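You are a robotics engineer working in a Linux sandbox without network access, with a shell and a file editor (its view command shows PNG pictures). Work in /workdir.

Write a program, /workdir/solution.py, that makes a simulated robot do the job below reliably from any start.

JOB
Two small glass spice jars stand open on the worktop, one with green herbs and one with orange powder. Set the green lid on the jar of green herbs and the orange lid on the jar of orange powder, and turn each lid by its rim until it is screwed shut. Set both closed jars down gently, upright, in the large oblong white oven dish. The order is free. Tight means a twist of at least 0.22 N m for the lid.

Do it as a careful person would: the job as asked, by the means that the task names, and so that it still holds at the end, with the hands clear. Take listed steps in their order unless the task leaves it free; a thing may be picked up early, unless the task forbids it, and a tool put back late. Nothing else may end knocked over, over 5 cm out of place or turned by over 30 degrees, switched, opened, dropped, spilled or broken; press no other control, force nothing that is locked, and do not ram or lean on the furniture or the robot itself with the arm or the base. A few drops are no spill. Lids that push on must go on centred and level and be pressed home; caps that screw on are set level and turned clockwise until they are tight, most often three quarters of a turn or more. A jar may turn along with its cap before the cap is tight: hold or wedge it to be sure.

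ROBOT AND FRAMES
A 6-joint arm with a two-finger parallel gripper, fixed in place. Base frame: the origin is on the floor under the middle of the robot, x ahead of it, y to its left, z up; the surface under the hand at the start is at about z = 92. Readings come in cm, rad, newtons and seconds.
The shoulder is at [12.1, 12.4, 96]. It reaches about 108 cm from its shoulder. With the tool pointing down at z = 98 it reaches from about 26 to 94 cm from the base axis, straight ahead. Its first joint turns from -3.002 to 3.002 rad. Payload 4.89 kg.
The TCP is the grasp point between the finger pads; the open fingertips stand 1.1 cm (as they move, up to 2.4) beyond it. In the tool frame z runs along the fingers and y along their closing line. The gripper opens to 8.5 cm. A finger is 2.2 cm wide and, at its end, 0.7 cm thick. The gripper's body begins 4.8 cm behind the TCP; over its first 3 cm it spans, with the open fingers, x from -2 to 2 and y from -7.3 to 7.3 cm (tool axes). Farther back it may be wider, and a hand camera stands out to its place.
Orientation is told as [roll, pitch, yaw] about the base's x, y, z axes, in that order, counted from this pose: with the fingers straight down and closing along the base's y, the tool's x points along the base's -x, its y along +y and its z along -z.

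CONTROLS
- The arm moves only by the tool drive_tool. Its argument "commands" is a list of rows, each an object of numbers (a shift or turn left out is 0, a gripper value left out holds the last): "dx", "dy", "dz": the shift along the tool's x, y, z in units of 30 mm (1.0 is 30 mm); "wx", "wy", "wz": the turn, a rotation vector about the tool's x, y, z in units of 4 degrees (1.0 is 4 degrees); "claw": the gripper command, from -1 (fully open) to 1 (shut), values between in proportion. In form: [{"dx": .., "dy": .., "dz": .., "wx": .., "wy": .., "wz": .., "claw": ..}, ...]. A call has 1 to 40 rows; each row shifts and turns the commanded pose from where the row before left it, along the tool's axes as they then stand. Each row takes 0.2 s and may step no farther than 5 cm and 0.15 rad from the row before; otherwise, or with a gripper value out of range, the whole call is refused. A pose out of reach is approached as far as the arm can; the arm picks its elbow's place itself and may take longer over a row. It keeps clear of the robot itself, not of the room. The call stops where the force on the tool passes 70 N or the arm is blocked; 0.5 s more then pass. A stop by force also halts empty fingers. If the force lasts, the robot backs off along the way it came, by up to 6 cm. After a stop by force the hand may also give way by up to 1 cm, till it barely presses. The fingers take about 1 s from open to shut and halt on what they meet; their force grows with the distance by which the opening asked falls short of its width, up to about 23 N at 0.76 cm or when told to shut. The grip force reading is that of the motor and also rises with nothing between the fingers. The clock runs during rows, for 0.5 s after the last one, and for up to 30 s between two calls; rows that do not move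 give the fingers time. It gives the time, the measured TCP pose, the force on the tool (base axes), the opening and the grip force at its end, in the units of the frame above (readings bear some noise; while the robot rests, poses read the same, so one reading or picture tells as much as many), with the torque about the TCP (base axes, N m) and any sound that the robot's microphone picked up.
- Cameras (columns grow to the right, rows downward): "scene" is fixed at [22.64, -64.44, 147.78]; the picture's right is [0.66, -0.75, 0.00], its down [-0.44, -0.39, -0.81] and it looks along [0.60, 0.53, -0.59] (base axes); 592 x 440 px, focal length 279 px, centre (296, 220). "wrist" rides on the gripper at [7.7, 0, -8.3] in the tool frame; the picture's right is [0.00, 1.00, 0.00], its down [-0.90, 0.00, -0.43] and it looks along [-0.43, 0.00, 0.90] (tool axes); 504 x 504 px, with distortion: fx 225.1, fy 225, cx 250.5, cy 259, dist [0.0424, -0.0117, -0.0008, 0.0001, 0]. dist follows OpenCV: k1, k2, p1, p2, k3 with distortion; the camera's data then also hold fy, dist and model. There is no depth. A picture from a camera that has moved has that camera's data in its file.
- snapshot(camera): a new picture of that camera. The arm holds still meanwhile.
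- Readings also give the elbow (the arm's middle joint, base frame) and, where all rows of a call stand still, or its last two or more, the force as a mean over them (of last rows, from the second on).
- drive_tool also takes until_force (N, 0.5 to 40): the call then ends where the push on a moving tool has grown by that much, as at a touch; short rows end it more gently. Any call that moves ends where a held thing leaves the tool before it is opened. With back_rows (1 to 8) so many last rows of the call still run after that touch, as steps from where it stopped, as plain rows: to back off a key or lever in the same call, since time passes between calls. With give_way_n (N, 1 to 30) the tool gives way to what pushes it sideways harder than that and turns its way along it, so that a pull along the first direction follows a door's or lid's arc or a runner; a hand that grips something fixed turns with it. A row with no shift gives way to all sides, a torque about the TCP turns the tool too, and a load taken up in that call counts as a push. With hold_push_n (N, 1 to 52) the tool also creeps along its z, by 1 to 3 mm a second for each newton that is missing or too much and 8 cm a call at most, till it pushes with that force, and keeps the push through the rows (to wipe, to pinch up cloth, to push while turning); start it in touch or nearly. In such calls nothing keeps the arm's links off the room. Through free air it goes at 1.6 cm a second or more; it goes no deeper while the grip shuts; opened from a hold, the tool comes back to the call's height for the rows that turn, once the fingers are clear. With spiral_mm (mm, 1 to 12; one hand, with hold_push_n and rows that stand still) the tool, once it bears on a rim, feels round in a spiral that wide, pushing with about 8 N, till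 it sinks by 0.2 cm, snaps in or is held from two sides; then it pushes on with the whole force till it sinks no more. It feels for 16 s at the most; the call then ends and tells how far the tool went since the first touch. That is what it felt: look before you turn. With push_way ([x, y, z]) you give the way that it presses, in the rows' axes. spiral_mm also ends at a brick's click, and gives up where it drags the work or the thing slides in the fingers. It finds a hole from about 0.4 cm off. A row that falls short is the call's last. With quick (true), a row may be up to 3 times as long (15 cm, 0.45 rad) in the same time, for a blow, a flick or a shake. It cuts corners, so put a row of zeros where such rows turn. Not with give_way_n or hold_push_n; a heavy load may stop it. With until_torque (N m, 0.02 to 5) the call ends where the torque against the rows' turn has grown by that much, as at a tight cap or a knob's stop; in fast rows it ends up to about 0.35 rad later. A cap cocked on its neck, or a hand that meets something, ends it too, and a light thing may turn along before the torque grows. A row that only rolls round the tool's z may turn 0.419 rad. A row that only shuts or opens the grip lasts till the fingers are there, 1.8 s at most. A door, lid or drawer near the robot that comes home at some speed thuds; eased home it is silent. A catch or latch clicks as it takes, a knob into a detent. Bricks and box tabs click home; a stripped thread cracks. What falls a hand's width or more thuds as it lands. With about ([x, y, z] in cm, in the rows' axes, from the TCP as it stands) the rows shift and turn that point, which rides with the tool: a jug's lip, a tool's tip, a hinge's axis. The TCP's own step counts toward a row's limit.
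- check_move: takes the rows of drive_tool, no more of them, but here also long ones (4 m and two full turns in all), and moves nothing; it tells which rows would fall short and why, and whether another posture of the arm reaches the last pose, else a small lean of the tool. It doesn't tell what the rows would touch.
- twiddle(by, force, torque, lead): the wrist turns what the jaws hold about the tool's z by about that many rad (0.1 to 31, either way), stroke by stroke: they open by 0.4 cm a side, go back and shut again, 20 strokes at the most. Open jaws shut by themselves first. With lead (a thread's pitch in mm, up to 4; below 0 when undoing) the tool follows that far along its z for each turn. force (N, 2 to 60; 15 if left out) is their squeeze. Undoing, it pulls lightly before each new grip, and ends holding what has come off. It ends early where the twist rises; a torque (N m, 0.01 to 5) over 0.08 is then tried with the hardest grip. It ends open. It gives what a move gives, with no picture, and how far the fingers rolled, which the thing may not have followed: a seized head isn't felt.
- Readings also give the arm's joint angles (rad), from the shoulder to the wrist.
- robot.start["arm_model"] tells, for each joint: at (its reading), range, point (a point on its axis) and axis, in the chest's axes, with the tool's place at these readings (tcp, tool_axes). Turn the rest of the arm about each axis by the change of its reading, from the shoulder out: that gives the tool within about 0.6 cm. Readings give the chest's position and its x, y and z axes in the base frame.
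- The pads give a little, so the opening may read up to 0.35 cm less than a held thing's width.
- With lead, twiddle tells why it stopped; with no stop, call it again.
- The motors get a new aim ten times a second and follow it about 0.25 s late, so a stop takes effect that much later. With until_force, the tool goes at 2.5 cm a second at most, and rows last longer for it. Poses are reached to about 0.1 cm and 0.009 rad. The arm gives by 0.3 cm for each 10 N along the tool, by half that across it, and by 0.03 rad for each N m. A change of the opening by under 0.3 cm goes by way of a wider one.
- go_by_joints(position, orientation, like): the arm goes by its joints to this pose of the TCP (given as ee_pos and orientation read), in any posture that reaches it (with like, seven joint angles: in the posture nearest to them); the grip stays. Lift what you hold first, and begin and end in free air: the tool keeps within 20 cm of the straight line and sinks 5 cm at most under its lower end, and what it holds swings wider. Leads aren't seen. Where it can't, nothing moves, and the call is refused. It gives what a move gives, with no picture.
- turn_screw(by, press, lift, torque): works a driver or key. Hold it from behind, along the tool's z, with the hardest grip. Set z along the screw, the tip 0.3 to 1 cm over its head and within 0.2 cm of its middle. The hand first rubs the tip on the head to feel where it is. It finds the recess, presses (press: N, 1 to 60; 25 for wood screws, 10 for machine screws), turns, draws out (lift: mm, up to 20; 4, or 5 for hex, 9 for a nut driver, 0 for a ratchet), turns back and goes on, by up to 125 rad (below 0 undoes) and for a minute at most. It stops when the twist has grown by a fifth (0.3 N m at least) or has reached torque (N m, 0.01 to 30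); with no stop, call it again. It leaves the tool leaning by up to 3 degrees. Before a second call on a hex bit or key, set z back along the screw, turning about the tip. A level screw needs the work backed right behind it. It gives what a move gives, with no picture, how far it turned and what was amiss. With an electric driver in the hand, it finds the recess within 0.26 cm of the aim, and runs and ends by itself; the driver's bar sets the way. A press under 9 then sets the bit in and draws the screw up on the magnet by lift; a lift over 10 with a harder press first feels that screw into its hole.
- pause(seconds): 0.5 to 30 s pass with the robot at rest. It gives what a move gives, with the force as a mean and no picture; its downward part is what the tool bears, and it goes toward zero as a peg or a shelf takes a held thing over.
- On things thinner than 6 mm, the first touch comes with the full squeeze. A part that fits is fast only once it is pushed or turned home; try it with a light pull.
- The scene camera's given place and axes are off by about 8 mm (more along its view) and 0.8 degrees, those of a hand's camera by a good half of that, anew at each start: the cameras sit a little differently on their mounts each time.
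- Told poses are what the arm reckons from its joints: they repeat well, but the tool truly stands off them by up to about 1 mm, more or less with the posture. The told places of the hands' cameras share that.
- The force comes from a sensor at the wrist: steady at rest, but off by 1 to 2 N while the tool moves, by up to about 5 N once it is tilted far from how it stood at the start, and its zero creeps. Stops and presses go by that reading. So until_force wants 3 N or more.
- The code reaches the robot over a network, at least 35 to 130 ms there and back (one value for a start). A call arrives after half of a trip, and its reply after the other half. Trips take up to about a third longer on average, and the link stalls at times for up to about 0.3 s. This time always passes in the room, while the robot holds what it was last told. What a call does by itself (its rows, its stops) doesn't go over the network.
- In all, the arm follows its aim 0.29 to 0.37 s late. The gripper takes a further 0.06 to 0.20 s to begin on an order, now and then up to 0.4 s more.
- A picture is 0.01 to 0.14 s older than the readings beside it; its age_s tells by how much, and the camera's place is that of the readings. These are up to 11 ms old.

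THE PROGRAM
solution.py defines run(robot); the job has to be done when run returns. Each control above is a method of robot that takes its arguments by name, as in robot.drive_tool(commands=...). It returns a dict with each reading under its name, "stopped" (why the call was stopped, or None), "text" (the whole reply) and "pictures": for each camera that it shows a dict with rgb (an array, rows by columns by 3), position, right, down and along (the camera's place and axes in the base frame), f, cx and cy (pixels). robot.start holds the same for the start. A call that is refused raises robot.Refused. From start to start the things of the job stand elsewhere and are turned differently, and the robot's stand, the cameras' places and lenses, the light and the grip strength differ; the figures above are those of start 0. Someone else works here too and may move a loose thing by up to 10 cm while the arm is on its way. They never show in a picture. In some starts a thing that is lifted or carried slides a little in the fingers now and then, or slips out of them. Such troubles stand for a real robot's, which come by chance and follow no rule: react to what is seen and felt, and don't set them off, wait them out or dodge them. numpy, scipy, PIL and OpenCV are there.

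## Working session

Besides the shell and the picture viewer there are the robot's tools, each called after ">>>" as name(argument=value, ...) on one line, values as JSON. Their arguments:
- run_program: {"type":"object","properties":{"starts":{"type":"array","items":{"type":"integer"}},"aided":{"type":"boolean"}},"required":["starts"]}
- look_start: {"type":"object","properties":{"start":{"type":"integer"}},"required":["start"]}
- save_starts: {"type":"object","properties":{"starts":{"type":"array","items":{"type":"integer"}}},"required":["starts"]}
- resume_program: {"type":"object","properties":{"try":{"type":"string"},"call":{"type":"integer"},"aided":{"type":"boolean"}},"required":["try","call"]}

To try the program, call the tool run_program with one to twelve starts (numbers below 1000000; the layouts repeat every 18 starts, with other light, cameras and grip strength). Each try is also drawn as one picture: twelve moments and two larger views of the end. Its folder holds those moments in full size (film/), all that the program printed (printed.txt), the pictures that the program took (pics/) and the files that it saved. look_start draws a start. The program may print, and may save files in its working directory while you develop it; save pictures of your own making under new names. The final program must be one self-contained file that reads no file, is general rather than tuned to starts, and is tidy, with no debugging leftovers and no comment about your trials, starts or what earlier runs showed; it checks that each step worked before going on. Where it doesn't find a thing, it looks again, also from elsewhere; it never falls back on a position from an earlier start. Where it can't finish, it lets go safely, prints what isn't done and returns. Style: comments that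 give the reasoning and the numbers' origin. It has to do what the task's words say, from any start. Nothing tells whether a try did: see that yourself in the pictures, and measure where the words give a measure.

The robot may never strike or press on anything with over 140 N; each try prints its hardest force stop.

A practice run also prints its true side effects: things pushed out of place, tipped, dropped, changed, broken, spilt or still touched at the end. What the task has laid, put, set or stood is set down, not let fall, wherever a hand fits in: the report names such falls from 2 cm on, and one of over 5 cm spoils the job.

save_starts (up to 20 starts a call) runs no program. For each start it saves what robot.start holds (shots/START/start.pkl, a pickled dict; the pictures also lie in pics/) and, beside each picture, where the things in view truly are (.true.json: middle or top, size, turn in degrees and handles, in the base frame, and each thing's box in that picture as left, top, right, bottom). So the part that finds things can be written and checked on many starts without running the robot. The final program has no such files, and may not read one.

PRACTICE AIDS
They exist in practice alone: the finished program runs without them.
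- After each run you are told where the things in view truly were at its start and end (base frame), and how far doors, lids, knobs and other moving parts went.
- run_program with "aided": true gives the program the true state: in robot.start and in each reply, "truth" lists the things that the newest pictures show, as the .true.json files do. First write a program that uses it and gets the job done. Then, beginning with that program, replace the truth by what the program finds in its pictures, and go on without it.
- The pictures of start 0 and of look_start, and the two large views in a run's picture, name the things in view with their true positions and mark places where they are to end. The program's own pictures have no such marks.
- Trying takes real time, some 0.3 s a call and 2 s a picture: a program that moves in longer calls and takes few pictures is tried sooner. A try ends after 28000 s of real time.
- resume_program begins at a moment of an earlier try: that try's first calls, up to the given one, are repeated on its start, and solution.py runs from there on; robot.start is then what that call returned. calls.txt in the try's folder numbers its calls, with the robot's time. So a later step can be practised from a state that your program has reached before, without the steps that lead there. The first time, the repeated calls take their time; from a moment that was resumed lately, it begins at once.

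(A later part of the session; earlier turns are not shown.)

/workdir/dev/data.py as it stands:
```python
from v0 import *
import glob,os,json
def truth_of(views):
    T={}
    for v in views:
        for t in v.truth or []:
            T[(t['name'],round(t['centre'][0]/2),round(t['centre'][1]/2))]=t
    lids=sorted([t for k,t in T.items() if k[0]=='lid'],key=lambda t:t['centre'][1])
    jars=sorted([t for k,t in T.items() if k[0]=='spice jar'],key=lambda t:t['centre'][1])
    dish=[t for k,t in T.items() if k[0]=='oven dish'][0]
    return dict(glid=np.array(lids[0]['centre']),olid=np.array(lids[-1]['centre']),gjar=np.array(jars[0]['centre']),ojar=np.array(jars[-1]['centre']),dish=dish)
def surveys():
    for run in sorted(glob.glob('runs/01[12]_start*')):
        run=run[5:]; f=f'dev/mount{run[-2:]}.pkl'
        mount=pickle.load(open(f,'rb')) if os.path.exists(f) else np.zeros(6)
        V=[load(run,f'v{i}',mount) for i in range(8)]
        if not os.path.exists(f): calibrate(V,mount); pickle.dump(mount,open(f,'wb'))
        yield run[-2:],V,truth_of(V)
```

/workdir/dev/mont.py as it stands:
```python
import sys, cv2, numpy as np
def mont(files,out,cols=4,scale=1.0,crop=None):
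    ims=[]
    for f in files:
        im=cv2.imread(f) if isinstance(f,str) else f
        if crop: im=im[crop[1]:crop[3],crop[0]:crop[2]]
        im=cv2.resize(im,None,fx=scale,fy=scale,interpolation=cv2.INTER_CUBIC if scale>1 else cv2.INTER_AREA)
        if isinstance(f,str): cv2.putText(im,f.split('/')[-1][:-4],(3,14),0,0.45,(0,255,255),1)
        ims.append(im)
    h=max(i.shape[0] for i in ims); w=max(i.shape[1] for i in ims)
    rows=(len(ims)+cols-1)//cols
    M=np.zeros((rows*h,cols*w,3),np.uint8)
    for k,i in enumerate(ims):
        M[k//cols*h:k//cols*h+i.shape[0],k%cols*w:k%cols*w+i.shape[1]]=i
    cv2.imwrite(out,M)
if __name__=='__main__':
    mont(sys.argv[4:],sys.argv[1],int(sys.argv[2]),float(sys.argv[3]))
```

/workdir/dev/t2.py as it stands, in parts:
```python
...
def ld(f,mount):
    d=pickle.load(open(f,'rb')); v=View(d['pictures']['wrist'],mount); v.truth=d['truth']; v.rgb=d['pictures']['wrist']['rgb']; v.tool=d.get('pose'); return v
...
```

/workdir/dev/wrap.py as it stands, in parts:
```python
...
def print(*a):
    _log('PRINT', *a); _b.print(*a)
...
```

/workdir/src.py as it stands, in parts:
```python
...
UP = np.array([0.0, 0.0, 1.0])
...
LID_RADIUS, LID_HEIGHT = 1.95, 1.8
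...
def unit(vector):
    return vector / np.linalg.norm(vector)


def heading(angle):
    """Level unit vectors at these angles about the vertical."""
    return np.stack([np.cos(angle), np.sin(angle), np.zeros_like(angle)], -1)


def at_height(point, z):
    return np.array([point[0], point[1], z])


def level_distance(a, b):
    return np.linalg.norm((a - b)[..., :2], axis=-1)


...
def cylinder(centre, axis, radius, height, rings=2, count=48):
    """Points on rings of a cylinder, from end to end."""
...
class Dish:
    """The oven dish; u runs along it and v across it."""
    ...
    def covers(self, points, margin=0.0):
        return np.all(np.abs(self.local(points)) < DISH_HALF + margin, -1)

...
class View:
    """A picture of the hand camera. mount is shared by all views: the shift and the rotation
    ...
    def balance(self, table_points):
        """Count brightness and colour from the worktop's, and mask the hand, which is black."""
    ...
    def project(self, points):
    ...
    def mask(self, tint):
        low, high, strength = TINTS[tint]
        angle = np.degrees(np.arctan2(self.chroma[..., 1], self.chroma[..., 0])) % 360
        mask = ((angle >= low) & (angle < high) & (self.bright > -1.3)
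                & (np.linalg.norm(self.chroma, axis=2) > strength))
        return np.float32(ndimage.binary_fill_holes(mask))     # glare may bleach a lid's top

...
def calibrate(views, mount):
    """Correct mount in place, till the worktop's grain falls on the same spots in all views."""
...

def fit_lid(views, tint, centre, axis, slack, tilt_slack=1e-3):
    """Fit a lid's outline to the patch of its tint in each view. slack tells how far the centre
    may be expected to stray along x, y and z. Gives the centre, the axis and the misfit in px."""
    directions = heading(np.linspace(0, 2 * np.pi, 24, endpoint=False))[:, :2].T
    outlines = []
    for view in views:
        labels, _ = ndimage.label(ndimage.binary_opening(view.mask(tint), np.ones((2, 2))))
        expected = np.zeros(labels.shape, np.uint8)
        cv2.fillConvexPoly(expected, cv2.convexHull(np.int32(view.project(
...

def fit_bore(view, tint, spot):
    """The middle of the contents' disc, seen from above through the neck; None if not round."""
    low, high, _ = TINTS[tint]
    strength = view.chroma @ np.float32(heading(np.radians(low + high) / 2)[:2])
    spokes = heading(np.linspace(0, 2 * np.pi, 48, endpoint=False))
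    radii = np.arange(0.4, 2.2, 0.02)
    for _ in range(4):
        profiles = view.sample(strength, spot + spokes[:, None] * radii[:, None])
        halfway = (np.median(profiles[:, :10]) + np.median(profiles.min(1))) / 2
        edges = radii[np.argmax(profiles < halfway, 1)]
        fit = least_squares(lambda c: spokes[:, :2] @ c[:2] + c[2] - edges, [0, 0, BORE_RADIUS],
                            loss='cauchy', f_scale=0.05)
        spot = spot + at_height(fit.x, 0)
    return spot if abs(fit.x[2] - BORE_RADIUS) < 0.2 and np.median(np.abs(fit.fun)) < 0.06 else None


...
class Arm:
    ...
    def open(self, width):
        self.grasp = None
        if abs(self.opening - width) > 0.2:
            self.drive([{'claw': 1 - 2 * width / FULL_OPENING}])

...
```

```bash
cd /workdir && cat > dev/ov.py <<'E'
import sys,pickle,numpy as np,cv2
sys.path.insert(0,'/workdir')
import src as S
def load(run,n):
    st=pickle.load(open(f'{run}/state.pkl','rb')); r=pickle.load(open(f'{run}/snap_{n}.pkl','rb'))
    v=S.View(r['pictures']['wrist'],st['mount'])
    if len(st['room']):
        d=S.Dish(*st['dish']); v.balance(st['room'][~d.covers(st['room'],4)])
    return v,r,st
def overlay(v,r,things,box=None,sc=4):
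    im=cv2.resize(np.ascontiguousarray(r['pictures']['wrist']['rgb'][...,::-1]),None,fx=sc,fy=sc,interpolation=cv2.INTER_CUBIC)
    for pts,col in things:
        for p in v.project(pts): cv2.circle(im,(int((p[0]+.5)*sc),int((p[1]+.5)*sc)),1,col,-1)
    if box: im=im[box[1]*sc:box[3]*sc,box[0]*sc:box[2]*sc]
    return im
E
python3 - <<'E'
import sys; sys.path.insert(0,'dev')
from ov import *
v,r,st=load('runs/014_start36',10)
print(st['mount'],r['pose'])
for t in r['truth']:
    if t['name'] in('lid','spice jar'): print(t)
im=overlay(v,r,[(S.cylinder(np.array([69.4,2.8,105.7]),S.UP,1.95,1.8),(255,0,0)),(S.cylinder(np.array([69.28,3.16,104.8]),S.UP,1.95,1.8),(0,255,0))],(130,100,380,400),3)
m=cv2.resize(np.uint8(v.mask('orange lid')*255),None,fx=3,fy=3)[300:1200,390:1140]
cv2.imwrite('dev/o.png',np.hstack([im,cv2.cvtColor(m,8)]))
E
```

```text
[-0.09182938 -0.01798687  0.09287625 -0.00291059  0.00634285 -0.00362513] ([69.27, 2.89, 107.23], [-0.005, 0.0, 2.369])
{'name': 'spice jar', 'centre': [81.4, -14.1, 97.0], 'size': [4.3, 4.3, 10.0], 'yaw': -74.0, 'tilt': 0, 'foot_top_z': [92.0, 102.0]}
{'name': 'spice jar', 'centre': [75.0, -2.4, 97.0], 'size': [4.3, 4.3, 10.0], 'yaw': -159.0, 'tilt': 0, 'foot_top_z': [92.0, 102.0]}
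{'name': 'lid', 'centre': [69.5, 2.8, 105.6], 'size': [3.9, 3.9, 1.8], 'yaw': 154.0, 'tilt': 1, 'foot_top_z': [104.7, 106.6]}
{'name': 'lid', 'centre': [91.9, -9.9, 92.9], 'size': [3.9, 3.9, 1.8], 'yaw': -45.0, 'tilt': 0, 'foot_top_z': [92.0, 93.8]}
```

View /workdir/dev/o.png

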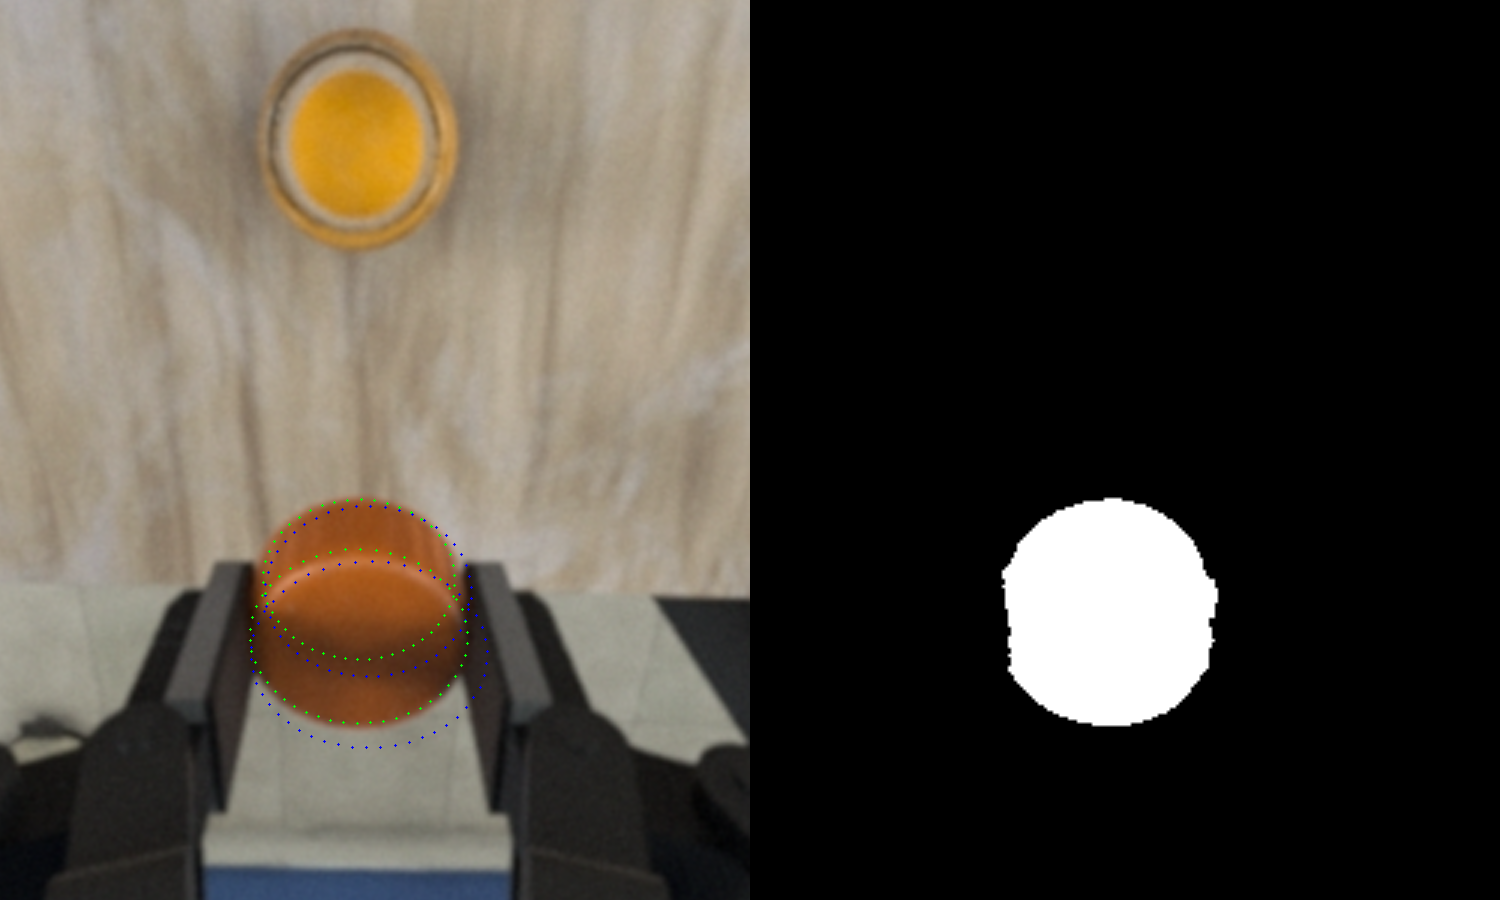

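```bash
cd /workdir && cat > dev/t3.py <<'E'
import sys; sys.path.insert(0,'dev')
from t2 import *
from scipy.optimize import least_squares
dirs=heading(np.linspace(0,2*np.pi,24,endpoint=False))[:,:2].T
def outline(v,tint,c):
    labels,_=ndimage.label(ndimage.binary_opening(v.mask(tint),np.ones((2,2))))
    p=np.int32(v.project(c[None])[0]); l=labels[p[1],p[0]]
    if l==0: return None
    px=np.argwhere(labels==l)[:,::-1]; return (px@dirs).max(0)+0.3
def shape(c,rb,rt,hb,ht):
    t=heading(np.linspace(0,2*np.pi,96))
    return np.r_[c+rb*t-hb*UP,c+rt*t+ht*UP]
for s in (0,4,5,7,9,14):
    m=pickle.load(open(f'dev/mount{s}.pkl','rb')); m=np.array(m if not isinstance(m,dict) else m['mount']).ravel()
    print(s,m*[1,1,1,100,100,100])
    for n in ('lid108','lid98','grip','hover','seated','closed'):
        v=ld(f'runs/006_start{s}/snap_{n}.pkl',m)
        L=[t for t in v.truth if t['name']=='lid']
        if not L: continue
        c=min((np.array(t['centre']) for t in L),key=lambda c:level_distance(c,np.array(v.tool[0]) if v.tool else v.told_place))
        o=outline(v,'orange lid',c)
        if o is None: print(n,'none'); continue
        f=least_squares(lambda p:np.r_[(v.project(shape(c+[p[0],p[1],0],p[2],p[3],.9,.9))@dirs).max(0)-o,0.3*(p[2]-p[3])],[0,0,1.95,1.95],loss='cauchy',f_scale=0.7)
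        ax=v.told_axes; 
        print('  ',n,round(v.told_place[2]-c[2],1),'right,down err',np.array([ax[:2,0]@f.x[:2],unit(ax[:2,1])@f.x[:2]]),'rb,rt',f.x[2:],round(np.median(abs(f.fun)),2))
E
python3 dev/t3.py
```

```text
0 [-0.39  0.14 -0.03  0.42  0.16  0.01]
   lid108 23.4 right,down err [-0.04  0.05] rb,rt [1.92 1.84] 0.14
   lid98 13.4 right,down err [-0.03 -0.04] rb,rt [1.89 1.84] 0.16
   grip 9.8 right,down err [ 0.06 -0.1 ] rb,rt [1.83 1.93] 0.33
   hover 9.8 right,down err [ 0.04 -0.09] rb,rt [1.84 1.86] 0.29
   seated 9.8 right,down err [ 0.04 -0.09] rb,rt [1.96 1.87] 0.38
   closed 16.4 right,down err [ 0.02 -0.22] rb,rt [2.02 1.78] 0.24
4 [-0.03 -0.2  -0.72  0.23  0.04  0.58]
   lid108 23.3 right,down err [-0.26 -0.04] rb,rt [1.91 1.83] 0.14
   lid98 13.4 right,down err [-0.23 -0.12] rb,rt [1.89 1.84] 0.12
   grip 9.9 right,down err [-0.28 -0.13] rb,rt [1.88 1.88] 0.34
   hover 9.8 right,down err [-0.24 -0.22] rb,rt [1.9  1.88] 0.41
   seated 9.8 right,down err [-0.24 -0.35] rb,rt [1.97 1.88] 0.33
   closed 16.5 right,down err [-0.03  0.04] rb,rt [2.03 1.8 ] 0.47
5 [ 0.   -0.46 -0.63  0.7   0.54 -0.13]
   lid108 23.4 right,down err [-0.06  0.16] rb,rt [1.92 1.85] 0.11
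   lid98 13.4 right,down err [-0.06  0.12] rb,rt [1.91 1.86] 0.08
   grip 9.8 right,down err [-0.13 -0.04] rb,rt [1.8  1.97] 0.29
   hover 9.8 right,down err [-0.12 -0.  ] rb,rt [1.89 1.9 ] 0.26
   seated 9.8 right,down err [-0.09 -0.09] rb,rt [1.95 1.89] 0.25
   closed 16.5 right,down err [ 0.2  -0.22] rb,rt [2.03 1.85] 0.22
7 [-0.22 -0.22 -0.44  0.67  0.52  0.61]
   lid108 23.3 right,down err [-0.14 -0.09] rb,rt [1.93 1.84] 0.08
   lid98 13.4 right,down err [-0.1  -0.11] rb,rt [1.91 1.83] 0.13
   grip 9.8 right,down err [-0.09 -0.29] rb,rt [1.79 1.95] 0.25
   hover 9.7 right,down err [-0.13 -0.17] rb,rt [1.91 1.85] 0.5
   seated 9.8 right,down err [-0.08 -0.26] rb,rt [1.95 1.87] 0.37
   closed 16.4 right,down err [ 0.01 -0.11] rb,rt [2.04 1.83] 0.31
9 [ 0.12 -0.47 -0.33 -0.38  0.15 -0.43]
   lid108 23.3 right,down err [ 0.19 -0.  ] rb,rt [1.92 1.83] 0.12
   lid98 13.3 right,down err [ 0.14 -0.08] rb,rt [1.92 1.82] 0.18
   grip 9.9 right,down err [ 0.13 -0.17] rb,rt [1.83 1.94] 0.26
   hover 10.0 right,down err [ 0.09 -0.14] rb,rt [1.93 1.92] 0.56
   seated 9.9 right,down err [ 0.11 -0.2 ] rb,rt [2.01 1.88] 0.28
   closed 16.6 right,down err [-0.03 -0.34] rb,rt [2.06 1.81] 0.24
14 [-0.05  0.28  0.35  0.05 -0.23 -0.01]
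   lid108 23.4 right,down err [-0.05 -0.08] rb,rt [1.9  1.88] 0.19
   lid98 13.3 right,down err [-0.06 -0.04] rb,rt [1.93 1.83] 0.12
   grip 9.8 right,down err [-0.06 -0.23] rb,rt [1.82 1.96] 0.23
   hover 9.7 right,down err [-0.08 -0.13] rb,rt [1.89 1.87] 0.41
   seated 9.7 right,down err [-0.08 -0.18] rb,rt [1.96 1.88] 0.25
   closed 16.5 right,down err [ 0.1 -0.1] rb,rt [1.96 1.85] 0.22
```

```bash
cd /workdir && python3 - <<'E'
s=open('src.py').read()
a=s.index('def fit_lid(views'); b=s.index('def fit_bore')
s=s[:a]+'''def fit_lid(views, tint, centre, axis, leeway, tilt_leeway=0.0):
    """Fit a lid's outline to the patch of its tint in each view. The rows of leeway are the shifts
    by which the centre may stray. Gives the centre, the axis and the misfit in pixels."""
    directions = heading(np.linspace(0, 2 * np.pi, 24, endpoint=False))[:, :2].T

    def rims(middle, top):      # it is a little tapered, and its top edge is rounded
        return np.concatenate([cylinder(middle + end * LID_HEIGHT / 2 * top, top, radius, 0, 1)
                               for end, radius in ((-1, 1.92), (1, 1.85))])

    outlines = []
    for view in views:
        labels, _ = ndimage.label(ndimage.binary_opening(view.mask(tint), np.ones((2, 2))))
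        expected = np.zeros(labels.shape, np.uint8)
        cv2.fillConvexPoly(expected, cv2.convexHull(np.int32(view.project(rims(centre, axis)))), 1)
        overlap = np.bincount(labels[expected > 0], minlength=2)[1:]
        if overlap.max() > 0.1 * expected.sum():
            pixels = np.argwhere(labels == overlap.argmax() + 1)[:, ::-1]
            outlines.append((view, (pixels @ directions).max(0) + 0.3))
    if not outlines:
        return centre, axis, np.inf

    def placed(change):
        return centre + change[3:] @ leeway, unit(axis + change[:3] * tilt_leeway)

    def misses(change):
        points = rims(*placed(change))
        return np.concatenate([(view.project(points) @ directions).max(0) - extent
                               for view, extent in outlines])

    change = np.zeros(3 + len(leeway))
    for tolerance in (4.0, 1.0):    # the second round disregards what is hidden or merged
        change = least_squares(lambda c: np.r_[tolerance * np.arctan(misses(c) / tolerance), c],
                               change).x
    return *placed(change), np.median(np.abs(misses(change)))


'''+s[b:]
open('src.py','w').write(s)
E
cat > dev/t4.py <<'E'
import sys; sys.path.insert(0,'dev')
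from t2 import *
for s in (0,4,5,7,9,14):
  for extra in ([],['gtop','otop','oobl','lid108']):
    m=np.zeros(6); L=lambda n: ld(f'runs/006_start{s}/snap_{n}.pkl',m)
    V=[L(f's{i}') for i in range(5)]+[L(n) for n in extra]; t=time.time(); calibrate(V,m); t=time.time()-t
    out=f'{s} {m*[1,1,1,100,100,100]} {t:.1f}s '
    v=L('lid108'); c=[np.array(t['centre']) for t in v.truth if t['name']=='lid']; c=min(c,key=lambda c:level_distance(c,v.told_place))
    p,_,mf=fit_lid([v],'orange lid',c,UP,np.eye(3)[:2]); ax=v.told_axes
    tx=-unit(at_height(ax[:,1],0)); ty=ax[:,0]
    out+=f' nadir-truth {np.array([tx@(p-c),ty@(p-c)])} {mf:.2f}'
    v=L('grip'); c2=[np.array(t['centre']) for t in v.truth if t['name']=='lid']; c2=min(c2,key=lambda c:level_distance(c,v.told_place))
    ax=v.told_axes; tx=-unit(at_height(ax[:,1],0)); ty=ax[:,0]; tz=np.cross(tx,ty)
    tcp=v.told_place-7.7*tx+8.3*tz
    q,_,mf=fit_lid([v],'orange lid',p,UP,np.array([ty,UP]))
    out+=f' hand y {ty@(q-tcp):.2f} dz {q[2]-c2[2]:.2f} {mf:.2f} true-tcp {np.array([tx@(c2-tcp),ty@(c2-tcp)])}'
    print(out)
E
python3 dev/t4.py
```

```text
0 [-0.38  0.14 -0.03  0.42  0.16  0.01] 0.7s  nadir-truth [-0.05 -0.03] 0.14 hand y -0.03 dz -0.06 0.42 true-tcp [ 0.14 -0.08]
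0 [-0.37  0.15 -0.04  0.44  0.15  0.02] 1.5s  nadir-truth [-0.06 -0.02] 0.14 hand y -0.02 dz -0.05 0.43 true-tcp [ 0.14 -0.08]
4 [-0.03 -0.19 -0.72  0.25  0.04  0.57] 0.6s  nadir-truth [ 0.04 -0.26] 0.22 hand y -0.15 dz -0.05 0.35 true-tcp [-0.07  0.13]
4 [ 0.07 -0.22 -0.77  0.21 -0.1   0.6 ] 1.4s  nadir-truth [ 0.06 -0.19] 0.21 hand y -0.07 dz -0.03 0.29 true-tcp [-0.07  0.13]
5 [-0.   -0.45 -0.63  0.71  0.55 -0.13] 0.6s  nadir-truth [-0.17 -0.07] 0.11 hand y -0.04 dz -0.06 0.34 true-tcp [0.08 0.06]
5 [ 0.01 -0.44 -0.62  0.72  0.54 -0.14] 1.5s  nadir-truth [-0.17 -0.06] 0.11 hand y -0.03 dz -0.06 0.31 true-tcp [0.08 0.06]
7 [-0.22 -0.2  -0.44  0.71  0.53  0.61] 0.6s  nadir-truth [ 0.09 -0.14] 0.14 hand y -0.01 dz -0.05 0.38 true-tcp [-0.01  0.05]
7 [-0.19 -0.18 -0.42  0.78  0.47  0.61] 1.4s  nadir-truth [ 0.08 -0.13] 0.14 hand y 0.01 dz -0.05 0.45 true-tcp [-0.01  0.05]
9 [ 0.09 -0.46 -0.33 -0.38  0.2  -0.43] 0.6s  nadir-truth [0.01 0.18] 0.15 hand y -0.05 dz -0.14 0.96 true-tcp [ 0.12 -0.16]
9 [ 0.14 -0.37 -0.31 -0.2   0.12 -0.43] 1.6s  nadir-truth [-0.03  0.21] 0.15 hand y -0.01 dz -0.12 0.76 true-tcp [ 0.12 -0.16]
14 [-0.05  0.26  0.35  0.03 -0.22 -0.  ] 0.6s  nadir-truth [ 0.05 -0.06] 0.14 hand y -0.01 dz -0.06 0.36 true-tcp [-0.04  0.04]
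14 [-0.06  0.28  0.36  0.07 -0.21 -0.01] 1.5s  nadir-truth [ 0.04 -0.07] 0.14 hand y -0.02 dz -0.06 0.33 true-tcp [-0.04  0.04]
```

```bash
cd /workdir && wc -l dev/v*.py dev/base.py && for f in 6 7 8; do echo "--- v$f"; cat dev/v$f.py | cut -c1-190 | head -48; done; ls runs/009_start0 runs/010_start0 | head -30
```

```text
   69 dev/v0.py
   39 dev/v1.py
   15 dev/v2.py
   21 dev/v3.py
   24 dev/v4.py
   23 dev/v5.py
   20 dev/v6.py
   18 dev/v7.py
   23 dev/v8.py
   60 dev/base.py
  312 total
--- v6
from data import *
def tint(v):
    l=np.log(cv2.GaussianBlur(v.rgb.astype(np.float32),(0,0),0.7)+10)
    return np.dstack([l[...,0]-l[...,1],l[...,1]-l[...,2]])
def ref_of(V):
    G=grid(45,80,-40,0,1,92); c=np.concatenate([v.sample(tint(v),G)[v.sample(v.rgb.max(2),G)>60] for v in V]); return np.median(c,0)
def show(v,ref):
    t=tint(v)-ref; a=np.degrees(np.arctan2(t[...,1],t[...,0]))%360; m=np.hypot(t[...,0],t[...,1])
    im=(v.rgb[:,:,::-1]*0.5).astype(np.uint8); ok=v.rgb.max(2)>45
    im[ok&(a>35)&(a<66)&(m>.35)]=(0,0,255); im[ok&(a>=66)&(a<95)&(m>.35)]=(0,255,255)
    im[ok&(a>=95)&(a<135)&(m>.2)]=(255,255,0); im[ok&(a>=135)&(a<185)&(m>.28)]=(0,255,0)
    return im
if __name__=='__main__':
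  out=[]
  for n,V,T in surveys():
    if n in ('18','22','32','34'):
        ref=ref_of(V[1:]); out+=[show(V[2],ref),show(V[7],ref)]
  m=pickle.load(open('dev/mount4.pkl','rb')); V=[load('006_start4',f's{i}',m) for i in range(5)]; ref=ref_of(V)
  out+=[show(load('006_start4',k,m),ref) for k in ('gtop','oobl','hover','closed')]
  mont(out,'dev/o.png',4,0.95)
--- v7
from v6 import *
np.set_printoptions(precision=2,suppress=True,linewidth=200)
def cyl(c,r,z0,z1):
    t=np.linspace(0,2*np.pi,30); return np.concatenate([np.c_[c[0]+r*np.cos(t),c[1]+r*np.sin(t),z+0*t] for z in (z0,z1)])
def stats(V,T,ref):
    out=[]
    for k,r,z0,z1,mm in (('olid',1.8,92.2,93.7,.3),('ojar',2,93,99,.35),('glid',1.8,92.2,93.7,.2),('gjar',2,93,99,.2)):
        A=[];M=[]
        for v in V:
            m=np.zeros(v.rgb.shape[:2],np.uint8); cv2.fillConvexPoly(m,cv2.convexHull(np.round(v.project(cyl(T[k],r,z0,z1))).astype(np.int32)),1)
            t=tint(v)-ref; a=np.degrees(np.arctan2(t[...,1],t[...,0]))%360; g=np.hypot(t[...,0],t[...,1]); s=(m>0)&(g>mm)&(v.rgb.max(2)>50); A+=list(a[s]); M+=list(g[s])
        out.append(f"{k} {np.percentile(A,[5,25,50,75,95]).round()} {np.median(M):.2f}")
    return out
for n,V,T in surveys():
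    print(n,*stats(V[1:],T,ref_of(V[1:])))
for st in (0,4,7,14):
    m=pickle.load(open(f'dev/mount{st}.pkl','rb')); V=[load(f'006_start{st}',f's{i}',m) for i in range(5)]; ref=ref_of(V); T=truth_of(V)
    print(st,*stats([load(f'006_start{st}',k,m) for k in ('gtop','otop','oobl','lid108','lid98','grip')],T,ref))
--- v8
from v6 import *
from scipy import ndimage
np.set_printoptions(precision=2,suppress=True,linewidth=200)
def disc(v,ref,c0,ang,z):
    t=tint(v)-ref; s=t@np.float32([np.cos(np.radians(ang)),np.sin(np.radians(ang))])
    c=c0[:2]
    r,a=np.meshgrid(np.arange(0.8,2.0,.02),np.linspace(0,2*np.pi,48,endpoint=False)); u=np.stack([np.cos(a),np.sin(a),0*a],-1)
    for it in range(3):
        p=v.sample(s,u*r[...,None]+[*c,z]); lev=np.median(p[:,:5]); low=np.median(p.min(1))
        e=r[0][np.argmax(p<(lev+low)/2,1)]
        A=np.c_[u[:,0,:2],np.ones(48)]
        x=least_squares(lambda x:A@x-e,[0,0,1.4],loss='cauchy',f_scale=.04).x
        c=c+x[:2]
    return c,x[2],np.median(abs(A@x-e)),lev,low
E={}
for st in (0,4,5,7,9,14):
    m=pickle.load(open(f'dev/mount{st}.pkl','rb')); V=[load(f'006_start{st}',f's{i}',m) for i in range(5)]; ref=ref_of(V); T=truth_of(V)
    for k,j,ang in (('gtop','gjar',115),('otop','ojar',72)):
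        v=load(f'006_start{st}',k,m)
        for z in (98,99,100,101):
            c,*rest=disc(v,ref,T[j]+[.3,-.2,0],ang,z); E.setdefault(z,[]).append(c-T[j][:2])
            if z==99: print(st,k,'cam',v.pose()[0]-[*T[j][:2],102],'err',c-T[j][:2],np.array(rest))
for z in E: print(z,np.mean(E[z],0),np.sqrt(np.mean(np.square(E[z]),0)))
runs/009_start0:
calls.txt
film
film.png
log.txt
pics
printed.txt
snap_1.pkl
snap_2.pkl
solution.py

runs/010_start0:
calls.txt
film
film.png
log.txt
pics
printed.txt
snap_1.pkl
solution.py
```

```bash
cd /workdir && for r in 007 008 009 010; do echo "--- $r"; awk '/^def run/{f=1} f' runs/${r}_start0/solution.py | cut -c1-170 | head -40; done; echo; cut -c1-190 runs/010_start0/log.txt | tail -22; cut -c1-190 runs/008_start0/log.txt | tail -22
```

```text
--- 007
def run(robot):
    a=Arm(robot); a.show('start')
    D=np.array([64.3,-43.6]); yaw=np.radians(147); u=np.array([np.cos(yaw),np.sin(yaw)]); v=np.array([-u[1],u[0]])
    a.go(a.p+[0,0,8],tag='lift')
    a.go([*D,111],down(-0.6),tag='carry'); a.snap('wrist')
    a.go([*D,104.5],down(-0.6),tag='down')
    a.go([*D,102],down(-0.6),step=0.2,until_force=4,tag='touch')
    a.drive([{}]*4,'push',hold_push_n=26)
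    for i in range(3): a.drive([{'wz':1.5}]*3,'tight',hold_push_n=26)
    a.drive([{}]*5,'relax',hold_push_n=2)
    a.go(a.p+[0,0,0.3],down(-1.0),tag='lift'); z=a.p[2]
    a.go([*(D+6*v),z],down(-0.576),tag='side')
    for k in range(14):
        a.go([*(D+(6.4+0.4*k)*v),z],down(-0.576),tag='probe'); print('   v',(a.p[:2]-D)@v,np.array(a.last['ft_force'][:2])@v,a.last['moment'],[t for t in a.last['truth'] 
        if np.hypot(*a.last['ft_force'][:2])>8: break
    a.snap('wrist'); a.snap('scene')
--- 008
def run(robot):
    a=Arm(robot); a.show('start')
    D=np.array([64.3,-43.6]); yaw=np.radians(147); u=np.array([np.cos(yaw),np.sin(yaw)]); v=np.array([-u[1],u[0]])
    d=(u+v)/np.sqrt(2); h=np.arctan2(d[1],d[0])-np.pi/2-np.pi   # closing axis along the diagonal
    h=(h+np.pi)%(2*np.pi)-np.pi+0.2
    def rep():
        q=a.p[:2]-D; F=np.array(a.last['ft_force'][:2]); print('      uv',np.round([q@u,q@v],2),'Fuv',np.round([F@u,F@v],1),[(t['centre'],t['yaw']) for t in a.last['truth
    a.go([*(D+9*u+5*v),103.7],down(h),tag='go')
    a.go([*(D+15*u+5*v),103.7],down(h),step=0.2,until_force=3,tag='probeu'); rep(); U=(a.p[:2]-D)@u
    a.go([*(D+9*u+5*v),103.7],down(h),tag='go')
    a.go([*(D+9*u+9*v),103.7],down(h),step=0.2,until_force=3,tag='probev'); rep(); V=(a.p[:2]-D)@v
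    c=D+U*u+V*v
    a.go([*(c-2*d),103.7],down(h),tag='go')
    a.go([*(c+d),103.7],down(h),step=0.2,until_force=3,tag='probed'); rep()
    a.go([*a.p[:2],102],down(h),step=0.15,until_force=4,tag='touch')
    a.drive([{}]*4,'push',hold_push_n=25); rep()
    for k in range(7):
        s=a.R.T@np.array([*d,0])*0.25/3
        a.drive([{'dx':float(s[0]),'dy':float(s[1]),'wz':1.0},{'wz':1.0},{'wz':1.0}],'tight',hold_push_n=25); rep()
    a.snap('wrist')
--- 009
def run(robot):
    a=Arm(robot); a.show('start')
    D=np.array([64.3,-43.6]); yaw=np.radians(147); u=np.array([np.cos(yaw),np.sin(yaw)]); v=np.array([-u[1],u[0]])
    d=v; h=-0.576+0.2
    def rep():
        q=a.p[:2]-D; F=np.array(a.last['ft_force'][:2]); print('      uv',np.round([q@u,q@v],2),'Fuv',np.round([F@u,F@v],1),[(t['centre'],t['yaw']) for t in a.last['truth
    a.go(a.p+[0,0,0.5],tag='go')
    a.go([*(D-20*v+3*u),103.3],down(h),tag='go'); a.snap('wrist')
    a.go([*(D-14.5*v),103.3],down(h),tag='go')
    a.go([*(D-12*v),103.3],down(h),step=0.15,until_force=3,tag='probe'); rep()
    a.go([*a.p[:2],102],down(h),step=0.15,until_force=4,tag='touch')
    a.drive([{}]*4,'push',hold_push_n=26); rep()
    for k in range(8):
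        s=a.R.T@np.array([*d,0])*0.05/3
        a.drive([{'dx':float(s[0]),'dy':float(s[1]),'wz':0.8}]*3,'tight',hold_push_n=26); rep()
    a.snap('wrist')
--- 010
def run(robot):
    a=Arm(robot); a.show('start')
    D=np.array([64.3,-43.6,0]); yaw=np.radians(147); u=np.array([np.cos(yaw),np.sin(yaw),0]); v=np.array([-u[1],u[0],0]); Z=np.array([0,0,1.])
    def rep():
        q=a.p-D; F=np.array(a.last['ft_force']); print('      uv',np.round([q@u,q@v],2),'Fuv',np.round([F@u,F@v],1),'Mt',np.round(a.R.T@a.last['moment'],2),[(t['centre'],
    t=np.radians(30); ax=np.sin(t)*v-np.cos(t)*Z      # tool z
    y=u if u@a.R[:,1]>0 else -u
    y=-u
    R=np.stack([np.cross(y,ax),y,ax],1)@Rot.from_rotvec([0,0,-0.2]).as_matrix()
    foot=D+v*(9.85-2.15*np.cos(t))+Z*(92.6+2.15*np.sin(t)); L=10.88
    a.go(a.p+[0,0,3],tag='go')
    a.go(foot-ax*(L+1.5)+Z*0.3,R,tag='go'); rep()
    a.go(a.p+v*2.5,R,step=0.15,until_force=3,tag='probe'); rep()
    a.go(a.p-Z*2.5,R,step=0.15,until_force=3,tag='probe'); rep()
    a.drive([{}]*5,'push',hold_push_n=26); rep()
    for k in range(6):
        a.drive([{'wz':0.8}]*3,'tight',hold_push_n=26); rep()
    a.snap('wrist')

   !!MOVED spice jar [61.7, -47.7, 99.7] 85.0 30
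      uv [-0.11  1.74] Fuv [ 0.  -1.2] Mt [ 0.04 -0.08 -0.05] [([64.3, -43.6, 95.0], 147.0)]
probe 72.2 [62.62, -46.21, 104.72] [-0.122, -0.508, -1.913] F [0.8, 2.5, -1.8] Mz 0.05 op 3.87 22.3 j6 1.223 ['stopped in row 12: the force on the tool changed by as much as was asked; the c
   !!MOVED spice jar [60.9, -48.7, 99.6] 85.0 29
      uv [-0.01  3.1 ] Fuv [ 0.7 -2.5] Mt [-0.02 -0.08 -0.04] [([64.3, -43.6, 95.0], 147.0)]
probe 74.2 [62.72, -46.14, 104.13] [-0.122, -0.508, -1.913] F [0.8, 2.2, -2.0] Mz 0.07 op 3.87 22.7 j6 1.225 ['stopped in row 6: the force on the tool changed by as much as was asked; the co
   !!MOVED spice jar [61.0, -48.6, 99.0] 85.0 29
      uv [-0.06  2.99] Fuv [ 0.5 -2.3] Mt [-0.06 -0.08 -0.04] [([64.3, -43.6, 95.0], 147.0)]
push 75.9 [62.31, -46.76, 103.14] [-0.108, -0.513, -1.916] F [5.4, 10.0, 15.9] Mz 0.06 op 3.87 22.5 j6 1.208  [('s', 60.9, -48.8, 97.8, 82.0, 21), ('l', 61.9, -47.4, 102.0, -57.0, 21)]
      uv [-0.05  3.73] Fuv [  0.9 -11.3] Mt [ 0.04 -0.14 -0.08] [([64.3, -43.6, 95.0], 147.0)]
tight 77.2 [62.12, -46.93, 103.14] [-0.022, -0.531, -2.102] F [0.9, 8.8, 21.6] Mz 0.05 op 3.87 22.4 j6 1.372  [('s', 60.8, -48.8, 97.8, 73.0, 20), ('l', 61.7, -47.6, 102.0, -66.0, 20)]
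      uv [0.01 3.98] Fuv [ 4.  -7.9] Mt [ 0.2  -0.1  -0.18] [([64.3, -43.6, 95.0], 147.0)]
tight 78.5 [62.07, -46.9, 103.11] [0.068, -0.527, -2.292] F [1.0, 10.3, 23.5] Mz 0.09 op 3.87 23.2 j6 1.539  [('s', 60.8, -48.8, 97.8, 65.0, 19), ('l', 61.6, -47.6, 102.0, -74.0, 19)]
      uv [0.07 3.98] Fuv [ 4.8 -9.2] Mt [ 0.28 -0.26 -0.29] [([64.3, -43.6, 95.0], 147.0)]
tight 79.9 [62.06, -46.93, 103.09] [0.163, -0.506, -2.487] F [0.3, 10.1, 22.3] Mz 0.03 op 3.9 23.1 j6 1.71  [('s', 60.8, -48.8, 97.8, 55.0, 19), ('l', 61.6, -47.6, 102.0, -84.0, 19)]
      uv [0.06 4.01] Fuv [ 5.2 -8.6] Mt [ 0.35 -0.3  -0.28] [([64.3, -43.6, 95.0], 147.0)]
tight 81.2 [62.07, -47.03, 103.0] [0.262, -0.468, -2.674] F [1.6, 8.4, 21.6] Mz 0.16 op 4.0 22.7 j6 1.871  [('s', 60.9, -48.9, 97.8, 46.0, 19), ('l', 61.6, -47.7, 102.0, -93.0, 19)]
      uv [0.   4.09] Fuv [ 3.2 -7.9] Mt [-0.08 -0.18 -0.19] [([64.3, -43.6, 95.0], 147.0)]
tight 82.5 [62.07, -47.1, 102.92] [0.34, -0.415, -2.852] F [3.0, 8.2, 23.1] Mz 0.1 op 4.03 22.8 j6 2.04  [('s', 60.9, -48.9, 97.8, 38.0, 19), ('l', 61.6, -47.7, 102.0, -102.0, 19)]
      uv [-0.04  4.15] Fuv [ 2.  -8.5] Mt [-0.11 -0.41 -0.21] [([64.3, -43.6, 95.0], 147.0)]
tight 83.8 [62.04, -47.18, 102.88] [0.4, -0.358, -3.019] F [1.7, 7.3, 21.0] Mz 0.1 op 4.06 22.6 j6 2.206  [('s', 60.8, -48.9, 97.8, 29.0, 18), ('l', 61.5, -47.7, 102.1, -111.0, 18)]
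      uv [-0.05  4.23] Fuv [ 2.6 -7. ] Mt [-0.05 -0.22 -0.19] [([64.3, -43.6, 95.0], 147.0)]
probev 75.3 [52.75, -44.93, 103.68] [0.002, 0.0, -1.166] F [-0.1, 0.5, -0.2] Mz 0.0 op 3.87 22.6 j6 0.192 ['stopped in row 15: the force on the tool changed by as much as was asked; the comm
      uv [8.96 7.41] Fuv [ 0.4 -0.4] [([64.3, -43.6, 95.0], 147.0)]
go 76.2 [52.53, -43.13, 103.65] [0.002, 0.0, -1.158] F [0.1, 0.2, -1.6] Mz 0.01 op 3.87 22.0 j6 0.197  [('s', 52.5, -43.1, 97.8, 127.0, 1), ('l', 52.5, -43.2, 102.2, -12.0, 1)]
probed 78.8 [51.11, -43.43, 103.71] [0.003, 0.0, -1.158] F [0.4, 0.0, -1.0] Mz 0.0 op 3.87 22.4 j6 0.175 ['stopped in row 10: the force on the tool changed by as much as was asked; the comma
      uv [11.15  7.04] Fuv [-0.3 -0.2] [([64.3, -43.6, 95.0], 147.0)]
touch 80.2 [51.16, -43.38, 103.49] [0.003, -0.002, -1.158] F [0.6, -0.3, 0.6] Mz 0.01 op 3.87 22.6 j6 0.175 ['stopped in row 4: the force on the tool changed by as much as was asked; the com
push 81.7 [51.12, -43.38, 103.47] [0.005, -0.007, -1.157] F [0.4, 4.1, 22.8] Mz -0.01 op 3.87 22.9 j6 0.175  [('s', 51.1, -43.4, 97.6, 127.0, 0), ('l', 51.1, -43.4, 102.1, -12.0, 0)]
      uv [11.17  6.99] Fuv [ 1.9 -3.7] [([64.3, -43.6, 95.0], 147.0)]
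tight 83.0 [51.06, -43.54, 103.48] [0.014, -0.016, -1.363] F [6.9, -0.2, 21.3] Mz 0.13 op 3.87 22.9 j6 0.377  [('s', 51.2, -43.6, 97.6, 115.0, 1), ('l', 51.1, -43.6, 102.1, -23.0, 1)]
      uv [11.14  7.16] Fuv [-5.9 -3.6] [([64.3, -43.6, 95.0], 147.0)]
tight 84.3 [50.93, -43.61, 103.48] [0.024, -0.016, -1.566] F [8.4, -0.4, 22.1] Mz 0.2 op 3.87 23.0 j6 0.574  [('s', 51.1, -43.7, 97.6, 107.0, 2), ('l', 50.9, -43.7, 102.1, -35.0, 2)]
      uv [11.21  7.29] Fuv [-7.3 -4.2] [([64.3, -43.6, 95.0], 147.0)]
tight 85.6 [50.59, -43.65, 103.42] [0.026, -0.01, -1.783] F [6.4, -0.9, 21.5] Mz 0.18 op 3.97 22.6 j6 0.787  [('s', 51.0, -43.8, 97.7, 95.0, 5), ('l', 50.6, -43.7, 102.2, -47.0, 5)]
      uv [11.47  7.51] Fuv [-5.9 -2.7] [([64.3, -43.6, 95.0], 147.0)]
tight 86.9 [50.32, -43.66, 103.3] [0.017, -0.01, -1.994] F [4.1, 0.0, 22.0] Mz 0.2 op 4.03 23.4 j6 0.997  [('s', 50.9, -43.9, 97.7, 84.0, 8), ('l', 50.3, -43.7, 102.2, -59.0, 8)]
      uv [11.69  7.66] Fuv [-3.4 -2.2] [([64.3, -43.6, 95.0], 147.0)]
tight 88.2 [49.94, -43.79, 103.21] [0.019, -0.01, -2.204] F [2.1, -1.1, 22.3] Mz 0.12 op 4.06 22.5 j6 1.204  [('s', 50.8, -44.0, 97.8, 72.0, 11), ('l', 50.0, -43.8, 102.2, -71.0, 11)]
      uv [11.94  7.98] Fuv [-2.4 -0.2] [([64.3, -43.6, 95.0], 147.0)]
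tight 89.5 [49.65, -43.82, 103.12] [0.019, -0.005, -2.409] F [0.8, -0.2, 22.5] Mz 0.17 op 4.13 22.6 j6 1.405  [('s', 50.7, -44.1, 97.8, 59.0, 14), ('l', 49.7, -43.8, 102.1, -84.0, 14)]
      uv [12.17  8.16] Fuv [-0.8 -0.3] [([64.3, -43.6, 95.0], 147.0)]
tight 90.8 [49.38, -43.87, 103.01] [0.014, 0.003, -2.62] F [-0.6, 1.1, 22.5] Mz 0.09 op 4.13 22.5 j6 1.609  [('s', 50.7, -44.2, 97.8, 47.0, 17), ('l', 49.4, -43.9, 102.1, -97.0, 17)]
      uv [12.37  8.35] Fuv [ 1.1 -0.6] [([64.3, -43.6, 95.0], 147.0)]
```

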